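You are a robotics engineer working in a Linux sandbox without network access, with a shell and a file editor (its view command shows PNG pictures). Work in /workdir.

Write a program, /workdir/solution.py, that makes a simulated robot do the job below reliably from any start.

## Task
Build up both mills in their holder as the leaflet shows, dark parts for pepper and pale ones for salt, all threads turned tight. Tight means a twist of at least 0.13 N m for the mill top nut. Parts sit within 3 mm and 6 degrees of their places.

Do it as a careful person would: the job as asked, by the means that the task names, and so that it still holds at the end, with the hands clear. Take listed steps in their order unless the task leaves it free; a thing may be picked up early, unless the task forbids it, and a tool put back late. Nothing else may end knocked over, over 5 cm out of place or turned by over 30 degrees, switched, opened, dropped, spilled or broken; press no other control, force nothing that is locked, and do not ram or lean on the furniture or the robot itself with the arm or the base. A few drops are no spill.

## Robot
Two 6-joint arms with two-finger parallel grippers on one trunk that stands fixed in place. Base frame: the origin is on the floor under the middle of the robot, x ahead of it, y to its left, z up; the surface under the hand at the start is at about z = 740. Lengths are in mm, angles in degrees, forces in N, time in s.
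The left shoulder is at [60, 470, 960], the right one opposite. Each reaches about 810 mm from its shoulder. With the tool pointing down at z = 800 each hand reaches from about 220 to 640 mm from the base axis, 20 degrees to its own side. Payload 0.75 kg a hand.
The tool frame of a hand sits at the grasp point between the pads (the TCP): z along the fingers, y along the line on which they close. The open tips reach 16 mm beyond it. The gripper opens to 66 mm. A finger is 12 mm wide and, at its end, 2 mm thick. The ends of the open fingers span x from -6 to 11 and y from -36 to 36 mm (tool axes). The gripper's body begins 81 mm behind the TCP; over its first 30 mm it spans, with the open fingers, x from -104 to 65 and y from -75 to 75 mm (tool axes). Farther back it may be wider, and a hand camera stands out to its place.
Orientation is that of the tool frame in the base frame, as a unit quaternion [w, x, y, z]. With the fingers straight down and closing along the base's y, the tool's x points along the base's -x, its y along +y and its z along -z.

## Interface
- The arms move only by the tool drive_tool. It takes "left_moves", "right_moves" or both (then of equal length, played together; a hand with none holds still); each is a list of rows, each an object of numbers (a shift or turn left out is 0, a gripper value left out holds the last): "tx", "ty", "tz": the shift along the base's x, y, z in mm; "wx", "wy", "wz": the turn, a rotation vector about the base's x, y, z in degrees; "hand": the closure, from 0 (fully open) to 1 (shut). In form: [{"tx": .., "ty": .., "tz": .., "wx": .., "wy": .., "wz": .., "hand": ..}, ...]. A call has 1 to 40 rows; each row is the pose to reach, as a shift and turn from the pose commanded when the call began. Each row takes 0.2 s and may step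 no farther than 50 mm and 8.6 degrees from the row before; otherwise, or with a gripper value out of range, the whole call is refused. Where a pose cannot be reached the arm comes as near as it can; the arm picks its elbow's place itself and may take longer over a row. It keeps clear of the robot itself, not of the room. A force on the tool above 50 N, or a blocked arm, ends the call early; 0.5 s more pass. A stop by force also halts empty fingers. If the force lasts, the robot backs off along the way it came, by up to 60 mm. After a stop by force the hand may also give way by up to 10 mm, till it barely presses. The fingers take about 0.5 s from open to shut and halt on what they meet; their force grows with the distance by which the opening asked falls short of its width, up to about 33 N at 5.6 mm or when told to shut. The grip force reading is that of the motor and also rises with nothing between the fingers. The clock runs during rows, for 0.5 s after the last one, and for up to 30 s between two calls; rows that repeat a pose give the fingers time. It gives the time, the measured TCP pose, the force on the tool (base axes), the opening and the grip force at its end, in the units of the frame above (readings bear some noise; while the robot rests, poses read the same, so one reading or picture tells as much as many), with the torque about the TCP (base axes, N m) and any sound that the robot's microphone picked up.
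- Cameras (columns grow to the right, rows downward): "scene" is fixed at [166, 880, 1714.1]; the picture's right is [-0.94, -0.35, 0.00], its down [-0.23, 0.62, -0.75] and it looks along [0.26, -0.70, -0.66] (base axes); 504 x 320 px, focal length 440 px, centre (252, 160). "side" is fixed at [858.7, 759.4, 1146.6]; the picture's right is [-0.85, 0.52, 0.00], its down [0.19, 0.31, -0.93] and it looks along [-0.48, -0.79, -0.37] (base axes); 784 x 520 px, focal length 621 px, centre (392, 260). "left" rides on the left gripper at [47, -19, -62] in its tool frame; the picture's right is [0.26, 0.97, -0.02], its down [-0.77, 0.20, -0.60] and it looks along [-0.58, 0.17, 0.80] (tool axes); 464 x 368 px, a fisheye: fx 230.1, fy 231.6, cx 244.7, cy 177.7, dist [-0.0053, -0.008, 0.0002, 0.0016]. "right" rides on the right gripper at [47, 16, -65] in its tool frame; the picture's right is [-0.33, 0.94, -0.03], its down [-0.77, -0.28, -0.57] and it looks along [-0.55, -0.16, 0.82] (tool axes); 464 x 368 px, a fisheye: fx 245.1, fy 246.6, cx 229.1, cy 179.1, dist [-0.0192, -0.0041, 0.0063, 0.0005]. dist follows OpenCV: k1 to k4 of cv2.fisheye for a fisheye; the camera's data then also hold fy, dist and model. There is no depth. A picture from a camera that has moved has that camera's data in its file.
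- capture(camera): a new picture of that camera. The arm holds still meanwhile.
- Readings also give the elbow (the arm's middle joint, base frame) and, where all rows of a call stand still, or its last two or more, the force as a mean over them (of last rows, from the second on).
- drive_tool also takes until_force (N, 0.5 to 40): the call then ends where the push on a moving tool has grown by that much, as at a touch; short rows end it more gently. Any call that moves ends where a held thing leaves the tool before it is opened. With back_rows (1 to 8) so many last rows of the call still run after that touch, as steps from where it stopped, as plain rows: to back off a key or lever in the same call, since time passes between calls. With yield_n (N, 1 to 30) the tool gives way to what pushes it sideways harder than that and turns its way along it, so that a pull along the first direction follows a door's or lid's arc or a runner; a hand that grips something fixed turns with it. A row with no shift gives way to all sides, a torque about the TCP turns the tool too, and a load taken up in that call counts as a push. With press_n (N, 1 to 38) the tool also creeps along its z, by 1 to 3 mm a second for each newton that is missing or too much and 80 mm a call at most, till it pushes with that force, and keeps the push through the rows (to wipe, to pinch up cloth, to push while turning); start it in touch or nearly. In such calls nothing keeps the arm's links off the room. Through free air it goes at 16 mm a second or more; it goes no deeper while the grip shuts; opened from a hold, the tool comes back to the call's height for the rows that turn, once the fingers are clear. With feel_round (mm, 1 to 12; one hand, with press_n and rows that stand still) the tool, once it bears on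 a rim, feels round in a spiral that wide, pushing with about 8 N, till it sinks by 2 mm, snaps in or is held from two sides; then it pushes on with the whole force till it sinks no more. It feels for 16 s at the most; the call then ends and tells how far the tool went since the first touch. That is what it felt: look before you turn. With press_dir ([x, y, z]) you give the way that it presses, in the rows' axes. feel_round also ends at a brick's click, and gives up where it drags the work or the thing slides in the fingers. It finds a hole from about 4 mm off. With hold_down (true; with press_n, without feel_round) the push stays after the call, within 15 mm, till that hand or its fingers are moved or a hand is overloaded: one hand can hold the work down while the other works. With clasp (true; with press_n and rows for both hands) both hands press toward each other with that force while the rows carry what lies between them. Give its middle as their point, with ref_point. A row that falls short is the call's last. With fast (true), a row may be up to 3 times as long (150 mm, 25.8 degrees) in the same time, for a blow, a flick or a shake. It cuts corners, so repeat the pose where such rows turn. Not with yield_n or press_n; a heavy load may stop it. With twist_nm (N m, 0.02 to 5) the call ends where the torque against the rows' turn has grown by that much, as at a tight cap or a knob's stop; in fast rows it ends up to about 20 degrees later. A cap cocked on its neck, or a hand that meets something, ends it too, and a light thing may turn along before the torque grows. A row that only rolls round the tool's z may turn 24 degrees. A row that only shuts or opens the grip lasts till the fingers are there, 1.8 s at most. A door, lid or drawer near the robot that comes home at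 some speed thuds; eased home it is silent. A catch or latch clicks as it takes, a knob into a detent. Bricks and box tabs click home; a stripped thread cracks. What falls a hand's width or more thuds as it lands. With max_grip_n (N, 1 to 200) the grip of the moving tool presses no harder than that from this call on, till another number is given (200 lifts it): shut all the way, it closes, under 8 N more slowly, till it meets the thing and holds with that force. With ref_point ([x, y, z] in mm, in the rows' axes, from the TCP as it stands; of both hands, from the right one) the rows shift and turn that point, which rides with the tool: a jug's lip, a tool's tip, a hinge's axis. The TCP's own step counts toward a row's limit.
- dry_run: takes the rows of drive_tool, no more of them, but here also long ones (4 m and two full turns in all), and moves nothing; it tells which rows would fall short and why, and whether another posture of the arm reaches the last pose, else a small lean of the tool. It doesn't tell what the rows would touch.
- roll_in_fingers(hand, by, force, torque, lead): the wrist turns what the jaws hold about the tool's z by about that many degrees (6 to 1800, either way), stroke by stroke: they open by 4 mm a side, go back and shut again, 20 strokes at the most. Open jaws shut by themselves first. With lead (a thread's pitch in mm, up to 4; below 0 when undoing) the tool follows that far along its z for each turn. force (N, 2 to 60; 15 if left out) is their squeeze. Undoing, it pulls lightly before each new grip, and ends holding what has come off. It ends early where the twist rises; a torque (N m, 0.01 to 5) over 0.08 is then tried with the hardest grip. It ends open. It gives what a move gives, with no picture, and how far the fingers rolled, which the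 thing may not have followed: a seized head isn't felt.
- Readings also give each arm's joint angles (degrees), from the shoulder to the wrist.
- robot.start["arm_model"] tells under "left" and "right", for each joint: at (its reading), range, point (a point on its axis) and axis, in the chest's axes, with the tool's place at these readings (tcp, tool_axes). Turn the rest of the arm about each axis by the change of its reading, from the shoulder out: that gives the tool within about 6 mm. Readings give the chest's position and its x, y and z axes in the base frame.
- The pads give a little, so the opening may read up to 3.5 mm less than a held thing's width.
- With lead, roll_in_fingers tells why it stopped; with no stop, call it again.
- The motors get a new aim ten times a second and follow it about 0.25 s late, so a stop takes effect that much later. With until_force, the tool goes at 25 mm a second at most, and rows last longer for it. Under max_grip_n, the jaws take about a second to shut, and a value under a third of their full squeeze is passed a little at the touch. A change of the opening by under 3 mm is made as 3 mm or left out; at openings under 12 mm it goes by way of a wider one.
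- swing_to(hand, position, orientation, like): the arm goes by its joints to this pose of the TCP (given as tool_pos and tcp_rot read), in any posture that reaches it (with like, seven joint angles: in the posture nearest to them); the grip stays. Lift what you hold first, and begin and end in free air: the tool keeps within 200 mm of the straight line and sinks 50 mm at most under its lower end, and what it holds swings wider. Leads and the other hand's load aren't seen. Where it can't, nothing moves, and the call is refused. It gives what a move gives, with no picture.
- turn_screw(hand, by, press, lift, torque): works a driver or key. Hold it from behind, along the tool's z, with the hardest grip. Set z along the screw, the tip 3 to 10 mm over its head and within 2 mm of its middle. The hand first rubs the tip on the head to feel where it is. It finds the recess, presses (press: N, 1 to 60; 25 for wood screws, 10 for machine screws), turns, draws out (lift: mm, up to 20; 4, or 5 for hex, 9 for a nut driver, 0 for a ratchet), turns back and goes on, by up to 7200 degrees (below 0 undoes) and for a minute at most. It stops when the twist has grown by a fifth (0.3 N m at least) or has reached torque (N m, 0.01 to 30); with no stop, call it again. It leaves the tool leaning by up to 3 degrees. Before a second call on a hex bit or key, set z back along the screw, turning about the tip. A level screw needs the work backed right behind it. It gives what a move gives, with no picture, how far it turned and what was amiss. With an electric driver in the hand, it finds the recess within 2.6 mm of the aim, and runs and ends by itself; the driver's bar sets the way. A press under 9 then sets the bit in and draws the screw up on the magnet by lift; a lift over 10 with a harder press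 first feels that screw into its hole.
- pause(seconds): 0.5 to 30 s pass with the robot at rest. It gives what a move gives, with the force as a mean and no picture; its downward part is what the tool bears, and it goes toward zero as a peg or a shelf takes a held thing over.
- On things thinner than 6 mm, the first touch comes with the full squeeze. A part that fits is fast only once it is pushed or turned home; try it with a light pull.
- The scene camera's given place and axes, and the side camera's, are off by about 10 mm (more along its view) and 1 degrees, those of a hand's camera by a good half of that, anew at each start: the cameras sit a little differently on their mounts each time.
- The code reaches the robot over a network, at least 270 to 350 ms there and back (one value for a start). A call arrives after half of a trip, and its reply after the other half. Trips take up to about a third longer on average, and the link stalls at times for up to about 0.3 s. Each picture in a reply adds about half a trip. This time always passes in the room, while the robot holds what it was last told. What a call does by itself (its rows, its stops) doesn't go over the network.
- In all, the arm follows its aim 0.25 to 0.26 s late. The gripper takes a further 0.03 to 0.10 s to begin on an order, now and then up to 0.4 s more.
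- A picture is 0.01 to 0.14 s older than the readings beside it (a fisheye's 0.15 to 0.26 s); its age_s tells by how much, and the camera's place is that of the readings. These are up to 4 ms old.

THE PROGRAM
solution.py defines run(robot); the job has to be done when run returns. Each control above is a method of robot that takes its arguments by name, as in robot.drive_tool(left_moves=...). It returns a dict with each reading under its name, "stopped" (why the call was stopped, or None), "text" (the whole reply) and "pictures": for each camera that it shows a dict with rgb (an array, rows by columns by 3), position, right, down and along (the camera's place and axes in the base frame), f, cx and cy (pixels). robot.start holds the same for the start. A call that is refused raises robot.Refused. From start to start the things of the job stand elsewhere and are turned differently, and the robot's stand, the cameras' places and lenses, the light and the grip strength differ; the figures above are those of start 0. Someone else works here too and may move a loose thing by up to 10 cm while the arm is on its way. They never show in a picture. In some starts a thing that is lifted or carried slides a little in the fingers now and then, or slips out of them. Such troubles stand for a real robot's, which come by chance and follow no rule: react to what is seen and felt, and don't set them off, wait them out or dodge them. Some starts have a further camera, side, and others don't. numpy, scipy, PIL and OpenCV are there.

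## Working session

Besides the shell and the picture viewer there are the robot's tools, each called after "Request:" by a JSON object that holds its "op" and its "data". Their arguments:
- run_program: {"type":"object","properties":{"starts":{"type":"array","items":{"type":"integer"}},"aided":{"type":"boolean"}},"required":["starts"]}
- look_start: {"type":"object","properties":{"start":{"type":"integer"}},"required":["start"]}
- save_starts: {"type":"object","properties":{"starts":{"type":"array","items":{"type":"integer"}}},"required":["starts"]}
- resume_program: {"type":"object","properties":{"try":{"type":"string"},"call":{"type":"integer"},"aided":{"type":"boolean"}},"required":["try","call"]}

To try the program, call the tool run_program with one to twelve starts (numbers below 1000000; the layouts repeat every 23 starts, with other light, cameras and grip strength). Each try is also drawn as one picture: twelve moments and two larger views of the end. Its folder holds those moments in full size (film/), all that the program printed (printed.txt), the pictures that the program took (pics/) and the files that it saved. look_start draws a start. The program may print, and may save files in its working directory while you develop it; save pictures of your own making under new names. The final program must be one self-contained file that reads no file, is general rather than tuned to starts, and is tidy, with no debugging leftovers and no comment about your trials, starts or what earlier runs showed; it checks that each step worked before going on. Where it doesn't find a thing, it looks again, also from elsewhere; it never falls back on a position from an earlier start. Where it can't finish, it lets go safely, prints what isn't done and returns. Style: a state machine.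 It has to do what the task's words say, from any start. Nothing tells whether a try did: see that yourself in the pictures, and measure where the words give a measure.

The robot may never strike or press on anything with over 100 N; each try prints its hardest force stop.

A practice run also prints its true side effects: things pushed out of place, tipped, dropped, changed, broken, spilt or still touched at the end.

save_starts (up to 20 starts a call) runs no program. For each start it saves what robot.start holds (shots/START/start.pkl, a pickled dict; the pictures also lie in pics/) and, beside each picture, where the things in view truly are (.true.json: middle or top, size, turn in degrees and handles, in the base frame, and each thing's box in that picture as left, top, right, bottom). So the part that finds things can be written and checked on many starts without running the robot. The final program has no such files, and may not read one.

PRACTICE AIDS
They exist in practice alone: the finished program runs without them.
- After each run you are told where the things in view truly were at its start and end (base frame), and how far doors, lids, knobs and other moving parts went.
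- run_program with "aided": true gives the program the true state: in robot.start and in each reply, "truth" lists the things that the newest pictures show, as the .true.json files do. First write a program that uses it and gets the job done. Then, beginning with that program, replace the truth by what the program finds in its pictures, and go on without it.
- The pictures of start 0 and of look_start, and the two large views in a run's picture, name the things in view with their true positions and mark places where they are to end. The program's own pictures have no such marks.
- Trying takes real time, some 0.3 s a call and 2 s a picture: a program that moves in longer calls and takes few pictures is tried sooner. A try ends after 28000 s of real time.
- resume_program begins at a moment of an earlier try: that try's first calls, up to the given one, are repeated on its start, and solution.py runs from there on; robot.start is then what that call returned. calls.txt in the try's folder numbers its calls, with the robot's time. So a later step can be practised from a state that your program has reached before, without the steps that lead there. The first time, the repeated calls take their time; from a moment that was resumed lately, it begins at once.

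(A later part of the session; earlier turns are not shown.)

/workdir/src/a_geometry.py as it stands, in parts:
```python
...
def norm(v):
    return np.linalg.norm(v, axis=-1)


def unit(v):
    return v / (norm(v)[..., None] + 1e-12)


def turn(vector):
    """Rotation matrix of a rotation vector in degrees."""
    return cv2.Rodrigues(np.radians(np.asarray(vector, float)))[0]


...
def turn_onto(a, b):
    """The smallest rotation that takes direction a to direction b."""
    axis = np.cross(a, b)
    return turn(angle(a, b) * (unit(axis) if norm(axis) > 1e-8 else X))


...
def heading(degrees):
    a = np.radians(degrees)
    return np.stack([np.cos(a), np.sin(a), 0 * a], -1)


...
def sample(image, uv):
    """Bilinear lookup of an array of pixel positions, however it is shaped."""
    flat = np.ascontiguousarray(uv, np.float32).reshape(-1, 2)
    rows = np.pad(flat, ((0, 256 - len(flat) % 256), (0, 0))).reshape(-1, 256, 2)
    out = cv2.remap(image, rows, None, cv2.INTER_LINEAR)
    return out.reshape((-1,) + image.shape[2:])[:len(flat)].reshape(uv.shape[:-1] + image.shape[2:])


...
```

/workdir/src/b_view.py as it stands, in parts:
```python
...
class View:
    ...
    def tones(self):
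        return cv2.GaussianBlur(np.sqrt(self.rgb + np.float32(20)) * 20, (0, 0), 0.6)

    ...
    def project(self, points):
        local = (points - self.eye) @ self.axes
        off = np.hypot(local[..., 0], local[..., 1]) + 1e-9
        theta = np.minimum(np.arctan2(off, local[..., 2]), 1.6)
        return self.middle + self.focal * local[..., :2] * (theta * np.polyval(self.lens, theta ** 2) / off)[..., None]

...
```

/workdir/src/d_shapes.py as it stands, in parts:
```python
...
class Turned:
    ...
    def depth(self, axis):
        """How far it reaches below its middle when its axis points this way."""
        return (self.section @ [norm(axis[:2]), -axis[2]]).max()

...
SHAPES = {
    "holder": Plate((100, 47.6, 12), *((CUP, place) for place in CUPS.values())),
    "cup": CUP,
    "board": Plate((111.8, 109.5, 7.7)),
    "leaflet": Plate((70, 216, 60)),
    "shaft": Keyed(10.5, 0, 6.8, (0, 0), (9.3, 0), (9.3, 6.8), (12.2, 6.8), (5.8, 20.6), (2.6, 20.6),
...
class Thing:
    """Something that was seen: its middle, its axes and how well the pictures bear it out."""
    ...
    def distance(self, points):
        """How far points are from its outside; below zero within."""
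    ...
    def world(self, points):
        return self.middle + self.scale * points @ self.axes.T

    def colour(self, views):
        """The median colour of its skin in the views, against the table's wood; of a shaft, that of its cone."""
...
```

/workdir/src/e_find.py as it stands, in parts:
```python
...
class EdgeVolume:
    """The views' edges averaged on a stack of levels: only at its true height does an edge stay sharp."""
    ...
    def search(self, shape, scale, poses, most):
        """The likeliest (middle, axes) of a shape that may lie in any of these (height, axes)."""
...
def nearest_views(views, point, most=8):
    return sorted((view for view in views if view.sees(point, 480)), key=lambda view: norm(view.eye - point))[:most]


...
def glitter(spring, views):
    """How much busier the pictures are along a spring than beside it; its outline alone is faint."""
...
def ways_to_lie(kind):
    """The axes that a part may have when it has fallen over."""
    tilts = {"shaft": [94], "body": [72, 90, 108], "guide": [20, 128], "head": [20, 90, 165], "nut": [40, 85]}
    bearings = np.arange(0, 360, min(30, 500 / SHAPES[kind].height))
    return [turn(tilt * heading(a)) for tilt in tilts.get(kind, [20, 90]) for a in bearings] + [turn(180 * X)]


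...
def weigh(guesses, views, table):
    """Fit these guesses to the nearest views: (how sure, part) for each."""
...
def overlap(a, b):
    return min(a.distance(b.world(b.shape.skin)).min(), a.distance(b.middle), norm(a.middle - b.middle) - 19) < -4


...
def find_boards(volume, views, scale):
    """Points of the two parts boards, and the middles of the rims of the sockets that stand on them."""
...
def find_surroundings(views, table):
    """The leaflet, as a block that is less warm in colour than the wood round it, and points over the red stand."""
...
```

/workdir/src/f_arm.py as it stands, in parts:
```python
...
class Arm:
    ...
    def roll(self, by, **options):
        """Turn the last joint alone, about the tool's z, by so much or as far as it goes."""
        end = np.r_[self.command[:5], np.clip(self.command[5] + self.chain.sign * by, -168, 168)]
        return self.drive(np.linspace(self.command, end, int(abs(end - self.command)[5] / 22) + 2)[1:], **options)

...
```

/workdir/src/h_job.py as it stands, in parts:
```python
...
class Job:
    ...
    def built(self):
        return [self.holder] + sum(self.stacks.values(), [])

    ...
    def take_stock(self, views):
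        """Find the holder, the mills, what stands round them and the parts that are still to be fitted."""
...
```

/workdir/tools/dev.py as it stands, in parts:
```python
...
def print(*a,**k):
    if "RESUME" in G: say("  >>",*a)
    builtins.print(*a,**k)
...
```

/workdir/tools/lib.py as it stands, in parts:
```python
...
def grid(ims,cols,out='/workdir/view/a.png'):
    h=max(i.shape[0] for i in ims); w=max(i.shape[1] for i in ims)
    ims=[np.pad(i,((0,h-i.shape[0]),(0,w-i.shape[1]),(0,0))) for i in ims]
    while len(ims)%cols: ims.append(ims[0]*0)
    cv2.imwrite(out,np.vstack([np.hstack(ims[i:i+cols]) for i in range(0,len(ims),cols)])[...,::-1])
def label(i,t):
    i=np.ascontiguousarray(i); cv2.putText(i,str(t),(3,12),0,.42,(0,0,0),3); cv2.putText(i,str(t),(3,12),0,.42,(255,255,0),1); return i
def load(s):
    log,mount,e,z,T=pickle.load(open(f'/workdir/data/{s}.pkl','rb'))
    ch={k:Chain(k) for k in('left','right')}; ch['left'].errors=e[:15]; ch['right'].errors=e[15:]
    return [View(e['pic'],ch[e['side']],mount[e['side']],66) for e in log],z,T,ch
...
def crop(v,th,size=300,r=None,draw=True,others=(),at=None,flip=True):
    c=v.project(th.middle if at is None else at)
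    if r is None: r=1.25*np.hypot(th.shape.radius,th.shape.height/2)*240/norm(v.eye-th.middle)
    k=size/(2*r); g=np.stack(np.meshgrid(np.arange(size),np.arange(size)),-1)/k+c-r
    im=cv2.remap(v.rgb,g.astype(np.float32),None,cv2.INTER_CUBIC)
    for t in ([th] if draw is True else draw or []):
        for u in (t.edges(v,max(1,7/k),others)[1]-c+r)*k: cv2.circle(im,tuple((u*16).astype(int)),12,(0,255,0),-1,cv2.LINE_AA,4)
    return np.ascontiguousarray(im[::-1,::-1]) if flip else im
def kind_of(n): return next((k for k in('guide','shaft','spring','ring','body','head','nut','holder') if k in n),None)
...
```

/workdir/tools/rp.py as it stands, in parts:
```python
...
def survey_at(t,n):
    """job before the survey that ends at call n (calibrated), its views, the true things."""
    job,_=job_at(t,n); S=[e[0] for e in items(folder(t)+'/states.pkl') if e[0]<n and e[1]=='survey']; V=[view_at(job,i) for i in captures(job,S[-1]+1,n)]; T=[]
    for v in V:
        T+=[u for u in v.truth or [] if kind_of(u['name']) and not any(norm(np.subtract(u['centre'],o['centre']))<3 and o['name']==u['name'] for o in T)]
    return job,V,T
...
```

View /workdir/view/a.png

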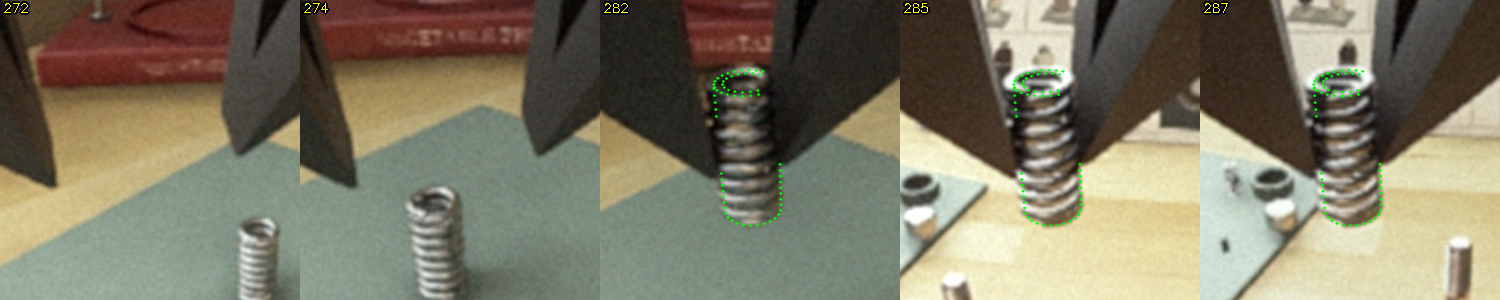

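```bash
cd /workdir/tools; cat lg; python3 - <<'E'
import glob,re,collections
C=collections.Counter()
for f in sorted(glob.glob('/workdir/runs/03[2-8]_*/dev.txt')):
    t=0
    for l in open(f):
        w=l.split()
        if len(w)>5 and w[1]=='pick' and w[2].isdigit(): k=w[5]
        if len(w)>2 and w[1]=='thread' and w[2].isdigit(): t=1; A=[]; n=w[0]; continue
        if t and w[0]=='adv': A.append(l)
        if t and len(w)>2 and w[1] in('lower','lift','regrip','recover') and w[2].isdigit():
            t=0; A=[a for a in A if a.count('(')>2 or 'False' in a]; C[k,len(A),w[1]]+=1
            if len(A)>1: print(f.split('/')[3],n,k,w[1],[re.sub(' +',' ',a[a.rindex('('):].strip()) for a in A])
for k in sorted(C): print(k,C[k])
E
cat /tmp/a.txt /tmp/b.txt
```

```text
#!/bin/bash
# lg RUN FROM TO [grep -v pattern]: the log between two call numbers, condensed
/workdir/tools/log.sh $1 | awk -v a=$2 -v b=$3 '/^[0-9]/{n=$1} n>=a&&n<=b' | awk '/measure_held|fit [0-9]+ (pick|check)/{k=$2 $3; if(k==last) next; last=k} {print}' | sed -E 's/^([0-9]+) [0-9]+s /\1 /; s/true-fit/tf/; s/moved/mv/; s/measure_//; s/ fit //; s/; the commanded pose.*//; s/drive_tool //' | grep -vE "${4:-^$}" | cut -c1-230
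038_start18 66 14/14 shaft pepper 0.44 t0/0 nut  0.51 t0/14 | false max s0.37
038_start18 196 13/13 nut  0.53 t0/14 | false max s0.4
038_start18 358 11/11 nut  0.56 t0/14 | false max n0.21
038_start18 1044 1/1 nut  0.48 t0/14 | false max
038_start18 1110 1/1 | false max n0.08
038_start18 1186 1/1 nut  0.52 t0/14 | false max
038_start10 66 14/14 | false max s0.49
038_start10 392 10/10 FALSE spring 0.42 [255.  47. 757.] t89 | false max s0.41
038_start10 465 10/10 FALSE spring 0.38 [270.  20. 763.] t0 | false max s0.23
038_start10 636 9/9 FALSE spring 0.39 [ 795. -507.  756.] t0 | false max s0.25
038_start10 702 9/9 FALSE spring 0.33 [ 641. -215.  750.] t84 | false max s0.23
038_start10 768 9/9 FALSE spring 0.36 [ 794. -505.  761.] t0 | false max s0.11
038_start7 66 14/14 | false max
038_start7 159 14/14 | false max
038_start7 1264 0/0 | false max
038_start11 66 14/14 | false max n0.12
038_start13 66 14/14 | false max
038_start13 246 12/12 | false max n0.21
038_start13 584 7/7 | false max
038_start13 1235 0/0 | false max
038_start19 66 14/14 ring salt 0.81 t0/14 FALSE spring 0.36 [ 812. -346.  753.] t0 | false max
038_start19 309 10/11 | false max
038_start19 375 10/11 | false max s0.17
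038_start19 441 11/11 guide  0.36 t0/0 | false max
030_start0 66 14/14 | false max
030_start0 328 10/10 | false max
030_start0 440 10/10 FALSE spring 0.63 [282.  25. 754.] t90 | false max
030_start0 506 10/10 FALSE spring 0.68 [282.  25. 754.] t90 | false max s0.04
030_start1 66 14/14 | false max
030_start2 66 14/14 | false max
038_start8 66 14/14 nut  0.46 t34/83 | false max n0.33 s0.36
038_start8 532 7/7 nut  0.60 t36/83 | false max n0.04
038_start8 736 5/5 nut  0.33 t41/83 | false max n0.34
038_start8 1199 1/1 nut  0.32 t0/83 | false max n0.34
038_start8 1265 1/1 nut  0.51 t37/83 | false max n0.3
038_start8 1365 1/1 | false max n0.33
038_start16 66 14/14 | false max
038_start16 379 9/9 | false max
038_start16 755 3/3 | false max
038_start16 1082 1/1 | false max
038_start16 1148 1/1 | false max n0.0
038_start16 1227 1/1 nut  0.71 t0/83 | false max n0.22
035_start12 66 14/14 | false max
035_start14 66 14/14 | false max
035_start14 151 14/14 | false max n0.23
035_start17 66 14/14 nut  0.45 t0/0 | false max n0.17
035_start17 278 12/12 | false max n0.06
035_start17 427 11/11 nut  0.47 t0/0 | false max n0.14
035_start17 737 7/7 | false max n0.17
035_start17 1432 0/0 | false max
035_start23 66 14/14 | false max
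035_start23 543 6/6 | false max
035_start23 721 4/4 | false max
032_start7 66 14/14 | false max
032_start7 149 14/14 | false max
the salt mill has come apart
032_start7 1013 4/7 FALSE spring 0.67 [242. -52. 763.] t0 FALSE ring 0.42 [677.  82. 753.] t103 nut  0.38 t0/104 | false max n0.16
032_start7 1079 5/7 FALSE ring 0.49 [676.  83. 754.] t104 FALSE spring 0.46 [490. 100. 748.] t0 head salt 0.42 t17/104 FALSE nut 0.64 [611. 169. 756.] t34 | false max s0.43
032_start8 66 13/14 nut  0.42 t36/83 | false max n0.29
032_start8 512 7/7 nut  0.46 t39/83 | false max n0.27
```

```bash
cd /workdir/tools; mkdir -p /tmp/lg; for r in ../runs/03[2-8]_*; do b=$(basename $r); ./lg $b 0 9999 > /tmp/lg/$b; done; cat > thr.py <<'E'
import glob,re,collections,sys
C=collections.Counter()
for f in sorted(glob.glob('/tmp/lg/'+sys.argv[1])):
    t=0
    for l in open(f):
        w=l.split()
        if len(w)>5 and w[1]=='pick' and w[2].isdigit(): k=w[5]
        if len(w)>2 and w[1]=='thread' and w[2].isdigit(): t=1; A=[]; n=w[0]; continue
        if t and w and w[0]=='adv': A.append(l)
        if t and len(w)>2 and w[1] in('lower','lift','regrip','recover') and w[2].isdigit():
            t=0; A=[a for a in A if a.count('(')>2 or 'False' in a]; C[k,len(A),w[1]]+=1
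            if len(A)>1: print(f.split('/')[3],n,k,w[1],[re.sub(' +',' ',a[a.rindex('('):].strip()) for a in A])
for k in sorted(C): print(k,C[k],end='; ')
E
python3 thr.py '03*'; grep -m2 loose /tmp/lg/038_start19 /tmp/lg/035_start17;  ./py <<'E'
import lib
real=lib.weigh
def spy(*a):
    for e in real(*a): POOL.append(e); yield e
lib.weigh=spy; ims=[]
for t,n,kind in (('038_start19',66,'spring'),('038_start10',702,'spring'),('035_start17',66,'nut')):
    job,V,T=survey_at(t,n); POOL=[]; job.loose=[]; job.decoys=[]; job.take_stock(V); L=[]
    for u in T:
        if kind_of(u['name'])==kind and u['centre'][2]<775:
            P=sorted([e for e in POOL if e[1].kind==kind and norm(e[1].middle-u['centre'])<16],key=lambda e:-e[0])
            s,th=P[0] if P else (0,Thing(kind,u['centre'],np.eye(3),1)); W=nearest_views(V,th.middle)
            print(t,u['centre'],u['tilt'],len(P),round(s,2),th.middle.round(),round(th.tilt),'m',round(th.margin,2),'gl',round(glitter(th,W),2),len(W),th.colour(W),'floor',round(th.floor-job.table),[k.kind for k in job.built()+job.loose if overlap(k,th)])
            if s<.6: ims+=[label(crop(v,th,160,r=30*240/norm(v.eye-th.middle),draw=i%2==1),f'{norm(v.eye-th.middle):.0f}') for i,v in enumerate((W*3)[:8])]
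grid(ims,8)
E
```

```text
032_start13 173 ring lower ['(0.9 -1.3 7.7)', '(0.2 0.1 -8.5)']
032_start13 370 body lower ['(-2.4 2.2 11.6)', '(-0.0 0.7 -7.6)']
032_start13 785 nut regrip ['(2.0 0.7 -5.0)', '(0.3 0.5 0.3)', '(1.5 1.5 -5.0)', '(0.9 0.3 -0.7)']
032_start13 898 nut regrip ['(1.7 -0.5 -6.4)', '(-0.0 -1.8 0.9)', '(0.8 -0.2 -6.4)', '(-0.2 -0.8 0.4)']
032_start17 848 nut regrip ['(1.7 -0.3 -4.1)', '(-0.3 -0.2 -0.1)', '(1.6 0.7 -4.2)', '(1.1 0.8 -0.3)']
032_start17 962 nut regrip ['(0.1 -1.0 -2.3)', '(-0.4 -1.9 -0.1)']
032_start23 272 spring lower ['(1.0 -1.3 5.3)', '(0.6 -0.6 -7.2)']
032_start23 656 nut regrip ['(0.5 -0.4 -5.6)', '(-0.1 -0.5 -0.0)']
032_start7 760 nut regrip ['(1.7 -1.4 -5.7)', '(0.4 -1.2 0.3)']
032_start7 885 nut regrip ['(0.2 1.0 -6.2)', '(0.9 0.4 -0.7)', '(0.7 0.8 -6.4)', '(0.6 0.6 -0.8)', '(-0.1 -0.1 11.4)', '(-0.1 0.8 -3.9)']
032_start8 869 nut regrip ['(0.0 -1.6 -4.0)', '(0.7 -1.1 -0.7)', '(0.6 -1.7 -1.3)', '(0.2 -0.9 1.1)', '(1.0 -2.0 -1.7)', '(0.1 0.5 -0.3)', '(0.6 -1.0 -1.7)', '(-0.2 -1.1 1.0)', '(0.7 -2.0 -4.4)', '(-0.3 -1.1 0.4)']
035_start12 477 guide lower ['(-0.7 1.0 9.7)', '(0.6 0.0 -6.1)']
035_start14 550 guide lower ['(0.3 -0.7 3.6)', '(-0.4 -0.3 10.3)', '(0.8 -1.0 5.6)', '(-0.1 0.5 -10.4)']
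035_start23 561 guide lower ['(0.6 1.1 5.4)', '(0.3 -0.4 -8.1)']
035_start5 272 spring lower ['(0.7 -0.5 -2.8)', '(-0.0 -0.1 9.8)', '(0.6 -1.2 5.1)', '(0.4 -0.2 -8.0)']
035_start5 579 head lower ['(-1.5 0.6 11.0)', '(-0.4 1.0 -10.6)']
035_start5 626 head lower ['(-0.2 1.3 6.0)', '(-0.0 -0.2 -8.2)']
035_start6 504 body lower ['(1.7 0.7 -0.0)', '(-0.4 -0.4 -9.8)']
035_start6 653 head lower ['(1.4 2.8 7.5)', '(0.4 -0.1 -8.4)']
035_start9 480 guide lower ['(-0.6 -0.8 9.5)', '(0.1 0.6 -7.3)']
038_start10 234 ring lower ['(1.6 0.5 7.1)', '(0.3 0.2 -7.0)']
038_start10 287 spring lower ['(2.2 2.7 -3.5)', '(-0.3 0.1 -8.8)']
038_start10 483 spring lower ['(0.8 -1.5 -0.0)', '(0.7 0.5 -7.5)']
038_start11 308 spring lower ['(0.7 -2.5 -0.9)', '(-0.5 -1.5 -0.7)', '(0.4 0.3 -7.2)']
038_start18 721 head lower ['(1.1 0.5 6.3)', '(-0.5 1.4 5.6)', '(0.3 -0.0 -8.8)']
038_start7 426 spring lower ['(1.5 -1.8 -0.2)', '(2.0 -2.5 -0.1)', '(-0.4 -0.1 -7.9)']
038_start7 463 spring lift ['(1.8 -2.0 -0.0)', '(1.5 -2.7 0.1)', '(1.5 -1.8 -0.4)', '(0.8 -1.5 -0.1)', '(1.7 -3.5 0.1)']
038_start7 515 spring lower ['(0.1 -0.2 -0.1)', '(-0.4 -2.4 0.2)', '(0.3 -0.2 -8.4)']
038_start7 908 head lower ['(0.1 0.5 5.5)', '(-0.5 0.1 -7.6)']
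038_start8 183 ring lower ['(0.7 -1.1 7.5)', '(-0.2 1.1 -9.3)']
038_start8 798 head lower ['(-0.4 -0.4 7.1)', '(-0.0 -0.6 -6.1)']
('body', 1, 'lower') 36; ('body', 2, 'lower') 2; ('guide', 1, 'lower') 32; ('guide', 2, 'lower') 3; ('guide', 4, 'lower') 1; ('head', 1, 'lower') 30; ('head', 2, 'lower') 5; ('head', 3, 'lower') 1; ('nut', 1, 'regrip') 26; ('nut', 2, 'regrip') 3; ('nut', 4, 'regrip') 3; ('nut', 6, 'regrip') 1; ('nut', 10, 'regrip') 1; ('ring', 1, 'lower') 42; ('ring', 2, 'lower') 3; ('spring', 1, 'lower') 46; ('spring', 2, 'lower') 3; ('spring', 3, 'lower') 3; ('spring', 4, 'lower') 1; ('spring', 5, 'lift') 1; /tmp/lg/038_start19: loose bodyp(650,315):1.30 bodys(617,-328):1.11 headp(543,-389):1.11 guide(472,-237):1.06 rings(702,-252):1.04 ringp(466,167):1.01 shafts(636,173):0.95 heads(493,248):0.94 shaftp(642,-218):0.77 spring(453,-326):0.74 nut(584,398):0
/tmp/lg/038_start19: loose bodyp(650,315):1.30 bodys(375,-327):1.27 guide(472,-237):1.19 headp(543,-389):1.16 rings(723,-184):0.95 heads(493,247):0.94 spring(558,261):0.80 spring(453,-326):0.72 nut(588,-220):1.05 nut(584,398):0.93 holder 0.26
/tmp/lg/035_start17: loose spring(591,43):1.73 bodyp(586,264):1.37 headp(581,161):1.31 bodys(501,-449):1.28 ringp(668,94):1.22 shafts(648,-4):1.20 guide(536,-398):1.09 guide(513,61):1.01 rings(449,-272)L18:1.01 heads(476,-350):0.99 shaftp(626,-344):0
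/tmp/lg/035_start17: loose spring(591,42):1.55 bodyp(586,264):1.36 headp(581,161):1.34 bodys(501,-449):1.28 ringp(668,94):1.20 guide(513,61):1.10 guide(536,-398):1.09 heads(477,-350):1.03 rings(455,-188):0.92 spring(541,-304):0.81 nut(473,193):0.90 n
038_start19 [557.0, 263.0, 756.0] 0 0 0 [557. 263. 756.] 0 m 0.0 gl 0.44 8 [-0.1 -0.5 -0.1] floor 8 []
038_start19 [452.0, -324.0, 748.0] 0 1 0.9 [ 453. -326.  749.] 0 m 0.19 gl 0.39 8 [-0.2 -0.2 -0.1] floor 1 ['spring']
038_start10 [269.0, -50.0, 746.0] 90 1 0.14 [268. -49. 746.] 91 m 0.1 gl 0.14 8 [-0.2 -0.1 -0.1] floor 0 []
035_start17 [467.0, 192.0, 755.0] 0 3 0.93 [473. 193. 754.] 0 m 0.31 gl 0.09 8 [ 0.1 -0.3 -0.1] floor -1 ['nut']
035_start17 [578.0, -517.0, 762.0] 0 3 0.45 [ 584. -517.  755.] 0 m 0.15 gl 0.08 5 [-0.3 -0.4 -0.1] floor -1 ['nut']
```

View /workdir/view/a.png

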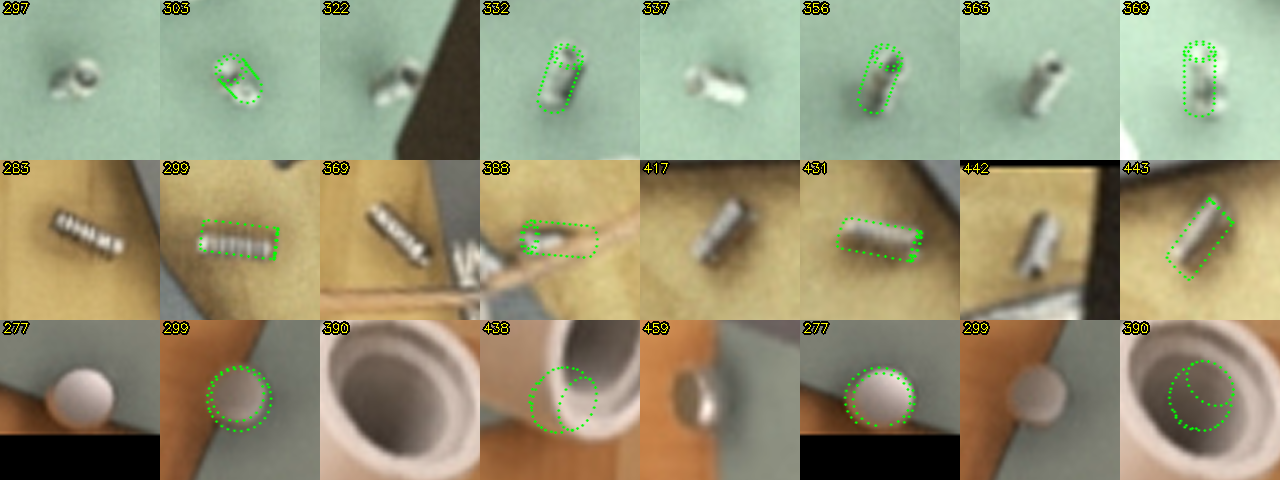

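```bash
cd /workdir/tools; tail -n +33 /tmp/a.txt | grep -E "FALSE|t[0-9]+/" ; tail -n +32 /tmp/b.txt | grep -E "FALSE|t[0-9]+/"; cat t_spring.py; cat > t_feat.py <<'E'
from rp import *
import lib
def standout(thing,views,pad=4):
    S=[]
    for view in views:
        way=unit(view.eye-thing.middle); skin=thing.world(thing.shape.skin)-thing.middle
        out=heading(np.arange(0,360,7.5))@turn_onto(Z,way).T; far=skin[(skin@out.T).argmax(0)]
        ring=np.linspace(far+pad*out,np.roll(far+pad*out,1,0),4,endpoint=False).reshape(-1,3)
        tn=view.tn if hasattr(view,'tn') else view.__dict__.setdefault('tn',view.tones())
        a,b=(sample(tn,view.project(thing.middle+p)) for p in (0.7*skin[::2],ring))
        d=norm(a[:,None]-b).min(1); S.append((d/(d+8)).mean())
    return np.mean(S),np.median(S)
out=[]
for arg in sys.argv[2:]:
    t,n=arg.split('@'); n=int(n); job,V,T=survey_at(t,n); E=EdgeVolume(V,job.table); k=job.holder.scale
    leaf,stand=find_surroundings(V,job.table); B,S=find_boards(E,V,k)
    big=[p for p in job.loose if p.kind not in('nut','spring')]+job.built()
    for kind in('nut','spring'):
        G=[]
        for fallen in(0,1):
            shape,ways=SHAPES[kind],ways_to_lie(kind) if fallen else [np.eye(3)]
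            g=E.search(shape,k,[(k*shape.depth(a[:,2])+b,a) for a in ways for b in(0,4,8)],150)
            g=[(m,a) for m,a in g if all(o.distance(m)>3 for o in big+[leaf]) and norm((stand-m)[:,:2]).min()>15 and m[0]<760][:20]
            G+=[(i,m,a) for i,(m,a) in enumerate(g)]+[(i,m,a@turn(180*X)) for i,(m,a) in enumerate(g) if fallen and kind=='nut']
        for i,m,a in G:
            for s,th in weigh([Thing(kind,m,a,k)],V,job.table):
                if any(overlap(o,th) for o in big): continue
                u=min(T,key=lambda u:norm(u['centre']-th.middle)); d=norm(u['centre']-th.middle); W=nearest_views(V,th.middle)
                tag='T' if d<13 and kind_of(u['name'])==kind else 'other' if d<30 else 'socket' if norm((S-th.middle)[:,:2]).min()<25 else 'F'
                out.append(dict(t=arg,kind=kind,tag=tag,i=i,s=s,m=th.margin,gl=glitter(th,W),so=standout(th,W),tilt=th.tilt,tt=u['tilt'],c=tuple(u['centre']),p=th.middle,n=len(W),floor=th.floor-job.table))
    del E
pickle.dump(out,open(sys.argv[1],'wb'))
E
export OMP_NUM_THREADS=1 OPENBLAS_NUM_THREADS=1; time (python3 t_feat.py /tmp/f1.pkl 038_start18@{66,358,1044} 038_start10@{66,636,702,768} 038_start19@{66,309} 035_start17@66 030_start0@440 035_start{5,6,9}@66 & python3 t_feat.py /tmp/f2.pkl 038_start8@{66,736,1199,1365} 038_start16@{66,1227} 032_start7@1079 032_start8@66 035_start{12,14,23}@66 038_start{7,11,13}@66; wait)
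```

```text
032_start8 1095 1/1 nut  0.40 t37/83 | false max n0.24
032_start8 1161 1/1 nut  0.49 t39/83 | false max n0.27
032_start8 1227 1/1 FALSE nut 0.67 [ 592. -252.  761.] t32 | false max n0.31
032_start13 1049 1/1 FALSE nut 0.75 [ 677. -281.  756.] t30 | false max n0.2
032_start13 1115 1/1 FALSE nut 0.64 [ 677. -282.  757.] t0 | false max n0.23
031_start6 927 5/8 FALSE spring 0.30 [ 373. -167.  763.] t0 FALSE ring 0.36 [ 615. -146.  755.] t9 FALSE nut 0.60 [588. 205. 762.] t29 | false max s0.13
from rp import *
def cases():
    for d in sorted(glob.glob('/workdir/runs/03[0-9]_*')):
        t=d.split('/')[-1]
        if not os.path.exists(d+'/states.pkl'): continue
        try: S=list(items(d+'/states.pkl')); R=Replay(t)
        except Exception: continue
        for (n,name,b),(m,_,_) in zip(S,S[1:]):
            if name in('pick','lift','aim'):
                job=loads(b,R)
                if job.part.kind==KIND:
                    V=[view_at(job,k) for k in captures(job,n+1,m)]
                    if V: yield t,n,name,job,V
import os
KIND='spring'
def tru(V,th):
    T=[x for x in V[-1].truth if KIND in x['name']]
    return min(T,key=lambda x:norm(x['centre']-th.middle)) if T else None
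if __name__=='__main__':
  for t,n,name,job,V in cases():
    if name!='pick': continue
    p=job.part; T=tru(V,p); o=[]
    for dz in(-9,-4.5,0,4.5,9):
        f=fit(p.moved(dz*p.axis,np.eye(3)),V,(3,3,2),4,blurs=COARSE); o.append((f.margin,f))
    b=max(o,key=lambda e:e[0])[1]
    print(t,n,'floor %.1f'%(b.floor-job.table),'tf',T['centre']-b.middle,' | '.join('%.2f %.1f'%(m,norm(f.middle-b.middle)) for m,f in o))
real	5m49.754s
user	8m56.062s
sys	0m5.078s
```

```bash
cd /workdir/tools; ./py <<'E'
D=pickle.load(open('/tmp/f1.pkl','rb'))+pickle.load(open('/tmp/f2.pkl','rb'))
f=lambda d:f"{d['t'][4:]} i{d['i']} s{d['s']:.2f} m{d['m']:.2f} gl{d['gl']:.2f} so{d['so'][0]:.2f} t{d['tilt']:.0f}/{d['tt']}"
for kind in('spring','nut'):
    G={}
    for d in D:
        if d['kind']==kind and d['tag']=='T': G.setdefault((d['t'],d['c']),[]).append(d)
    B=[max(g,key=lambda d:d['s']) for g in G.values()]
    print(kind,len(B),'true so',np.percentile([b['so'][0] for b in B],[0,10,50,90]),'s',np.percentile([b['s'] for b in B],[0,10,50,90]),'max i',max(min(d['i'] for d in g) for g in G.values()))
    for b in sorted(B,key=lambda b:b['so'][0])[:4]+sorted(B,key=lambda b:b['s'])[:5]: print('   T',f(b))
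    for tag in('F','socket','other'):
        F=[d for d in D if d['kind']==kind and d['tag']==tag]; print(' ',tag,len(F),np.percentile([b['so'][0] for b in F],[50,90,99,100]))
        if tag=='F':
            for b in sorted(F,key=lambda b:-b['so'][0])[:4]+sorted(F,key=lambda b:-b['s'])[:5]: print('   F',f(b),b['p'].round(),b['n'])
E
```

```text
spring 40 true so [0.5 0.6 0.7 0.8] s [0.1 0.7 0.9 1.1] max i 8
   T start5@66 i1 s0.95 m0.18 gl0.44 so0.52 t0/0
   T start10@636 i0 s0.24 m0.11 gl0.17 so0.57 t85/90
   T start10@768 i0 s0.08 m0.10 gl0.12 so0.59 t85/90
   T start7@66 i0 s1.01 m0.16 gl0.53 so0.59 t0/0
   T start10@768 i0 s0.08 m0.10 gl0.12 so0.59 t85/90
   T start10@702 i1 s0.11 m0.11 gl0.13 so0.62 t90/90
   T start10@636 i0 s0.24 m0.11 gl0.17 so0.57 t85/90
   T start19@66 i8 s0.71 m0.10 gl0.44 so0.61 t0/0
   T start18@358 i0 s0.71 m0.09 gl0.48 so0.73 t0/0
  F 622 [0.2 0.4 0.5 0.5]
   F start13@66 i15 s-0.10 m0.07 gl0.07 so0.53 t92/71 [ 693. -430.  747.] 6
   F start10@636 i7 s-0.10 m0.20 gl-0.06 so0.53 t89/0 [ 509. -407.  743.] 8
   F start10@702 i14 s-0.10 m0.19 gl-0.02 so0.52 t91/0 [ 509. -406.  743.] 8
   F start10@768 i15 s-0.10 m0.20 gl-0.06 so0.50 t90/0 [ 509. -406.  743.] 8
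   F start10@66 i15 s0.66 m0.10 gl0.39 so0.24 t0/0 [554. -92. 763.] 8
   F start8@736 i7 s0.52 m0.11 gl0.26 so0.35 t0/83 [ 672. -394.  763.] 7
   F start5@66 i10 s0.51 m0.13 gl0.23 so0.29 t0/0 [ 659. -399.  749.] 6
   F start16@66 i19 s0.49 m0.14 gl0.21 so0.31 t0/0 [ 683. -463.  749.] 6
   F start10@66 i5 s0.49 m0.11 gl0.24 so0.25 t0/0 [511. -14. 763.] 8
  socket 91 [0.3 0.4 0.4 0.5]
  other 172 [0.4 0.6 0.7 0.8]
nut 51 true so [0.4 0.6 0.7 0.8] s [0.3 0.5 0.9 1.1] max i 3
   T start7@1079 i11 s0.44 m0.14 gl0.26 so0.38 t0/104
   T start17@66 i1 s0.45 m0.15 gl0.08 so0.51 t0/0
   T start18@66 i2 s0.69 m0.23 gl0.01 so0.54 t0/0
   T start5@66 i1 s0.63 m0.21 gl0.07 so0.57 t0/0
   T start8@1199 i2 s0.32 m0.15 gl0.32 so0.67 t0/83
   T start8@736 i3 s0.33 m0.14 gl0.24 so0.71 t41/83
   T start8@66 i2 s0.42 m0.14 gl0.29 so0.73 t36/83
   T start7@1079 i11 s0.44 m0.14 gl0.26 so0.38 t0/104
   T start17@66 i1 s0.45 m0.15 gl0.08 so0.51 t0/0
  F 1291 [0.2 0.3 0.4 0.6]
   F start5@66 i2 s-0.36 m0.03 gl0.60 so0.61 t0/0 [ 707. -616.  741.] 2
   F start0@440 i4 s-0.33 m0.05 gl0.38 so0.59 t0/15 [ 689. -611.  755.] 2
   F start13@66 i6 s-0.27 m0.08 gl-0.13 so0.54 t0/0 [ 624. -218.  745.] 8
   F start12@66 i2 s-0.24 m0.06 gl0.36 so0.53 t0/0 [ 707. -596.  756.] 4
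   F start0@440 i18 s0.55 m0.25 gl0.02 so0.14 t97/0 [604. 547. 747.] 3
   F start10@768 i11 s0.48 m0.19 gl0.04 so0.14 t105/0 [700. 136. 755.] 8
   F start0@440 i16 s0.44 m0.23 gl0.03 so0.18 t97/0 [458. 556. 749.] 3
   F start10@636 i18 s0.43 m0.17 gl0.02 so0.15 t105/0 [700. 135. 754.] 8
   F start7@66 i2 s0.37 m0.15 gl0.08 so0.22 t76/0 [449. -40. 760.] 8
  socket 95 [0.5 0.6 0.8 0.8]
  other 47 [0.3 0.4 0.5 0.5]
```

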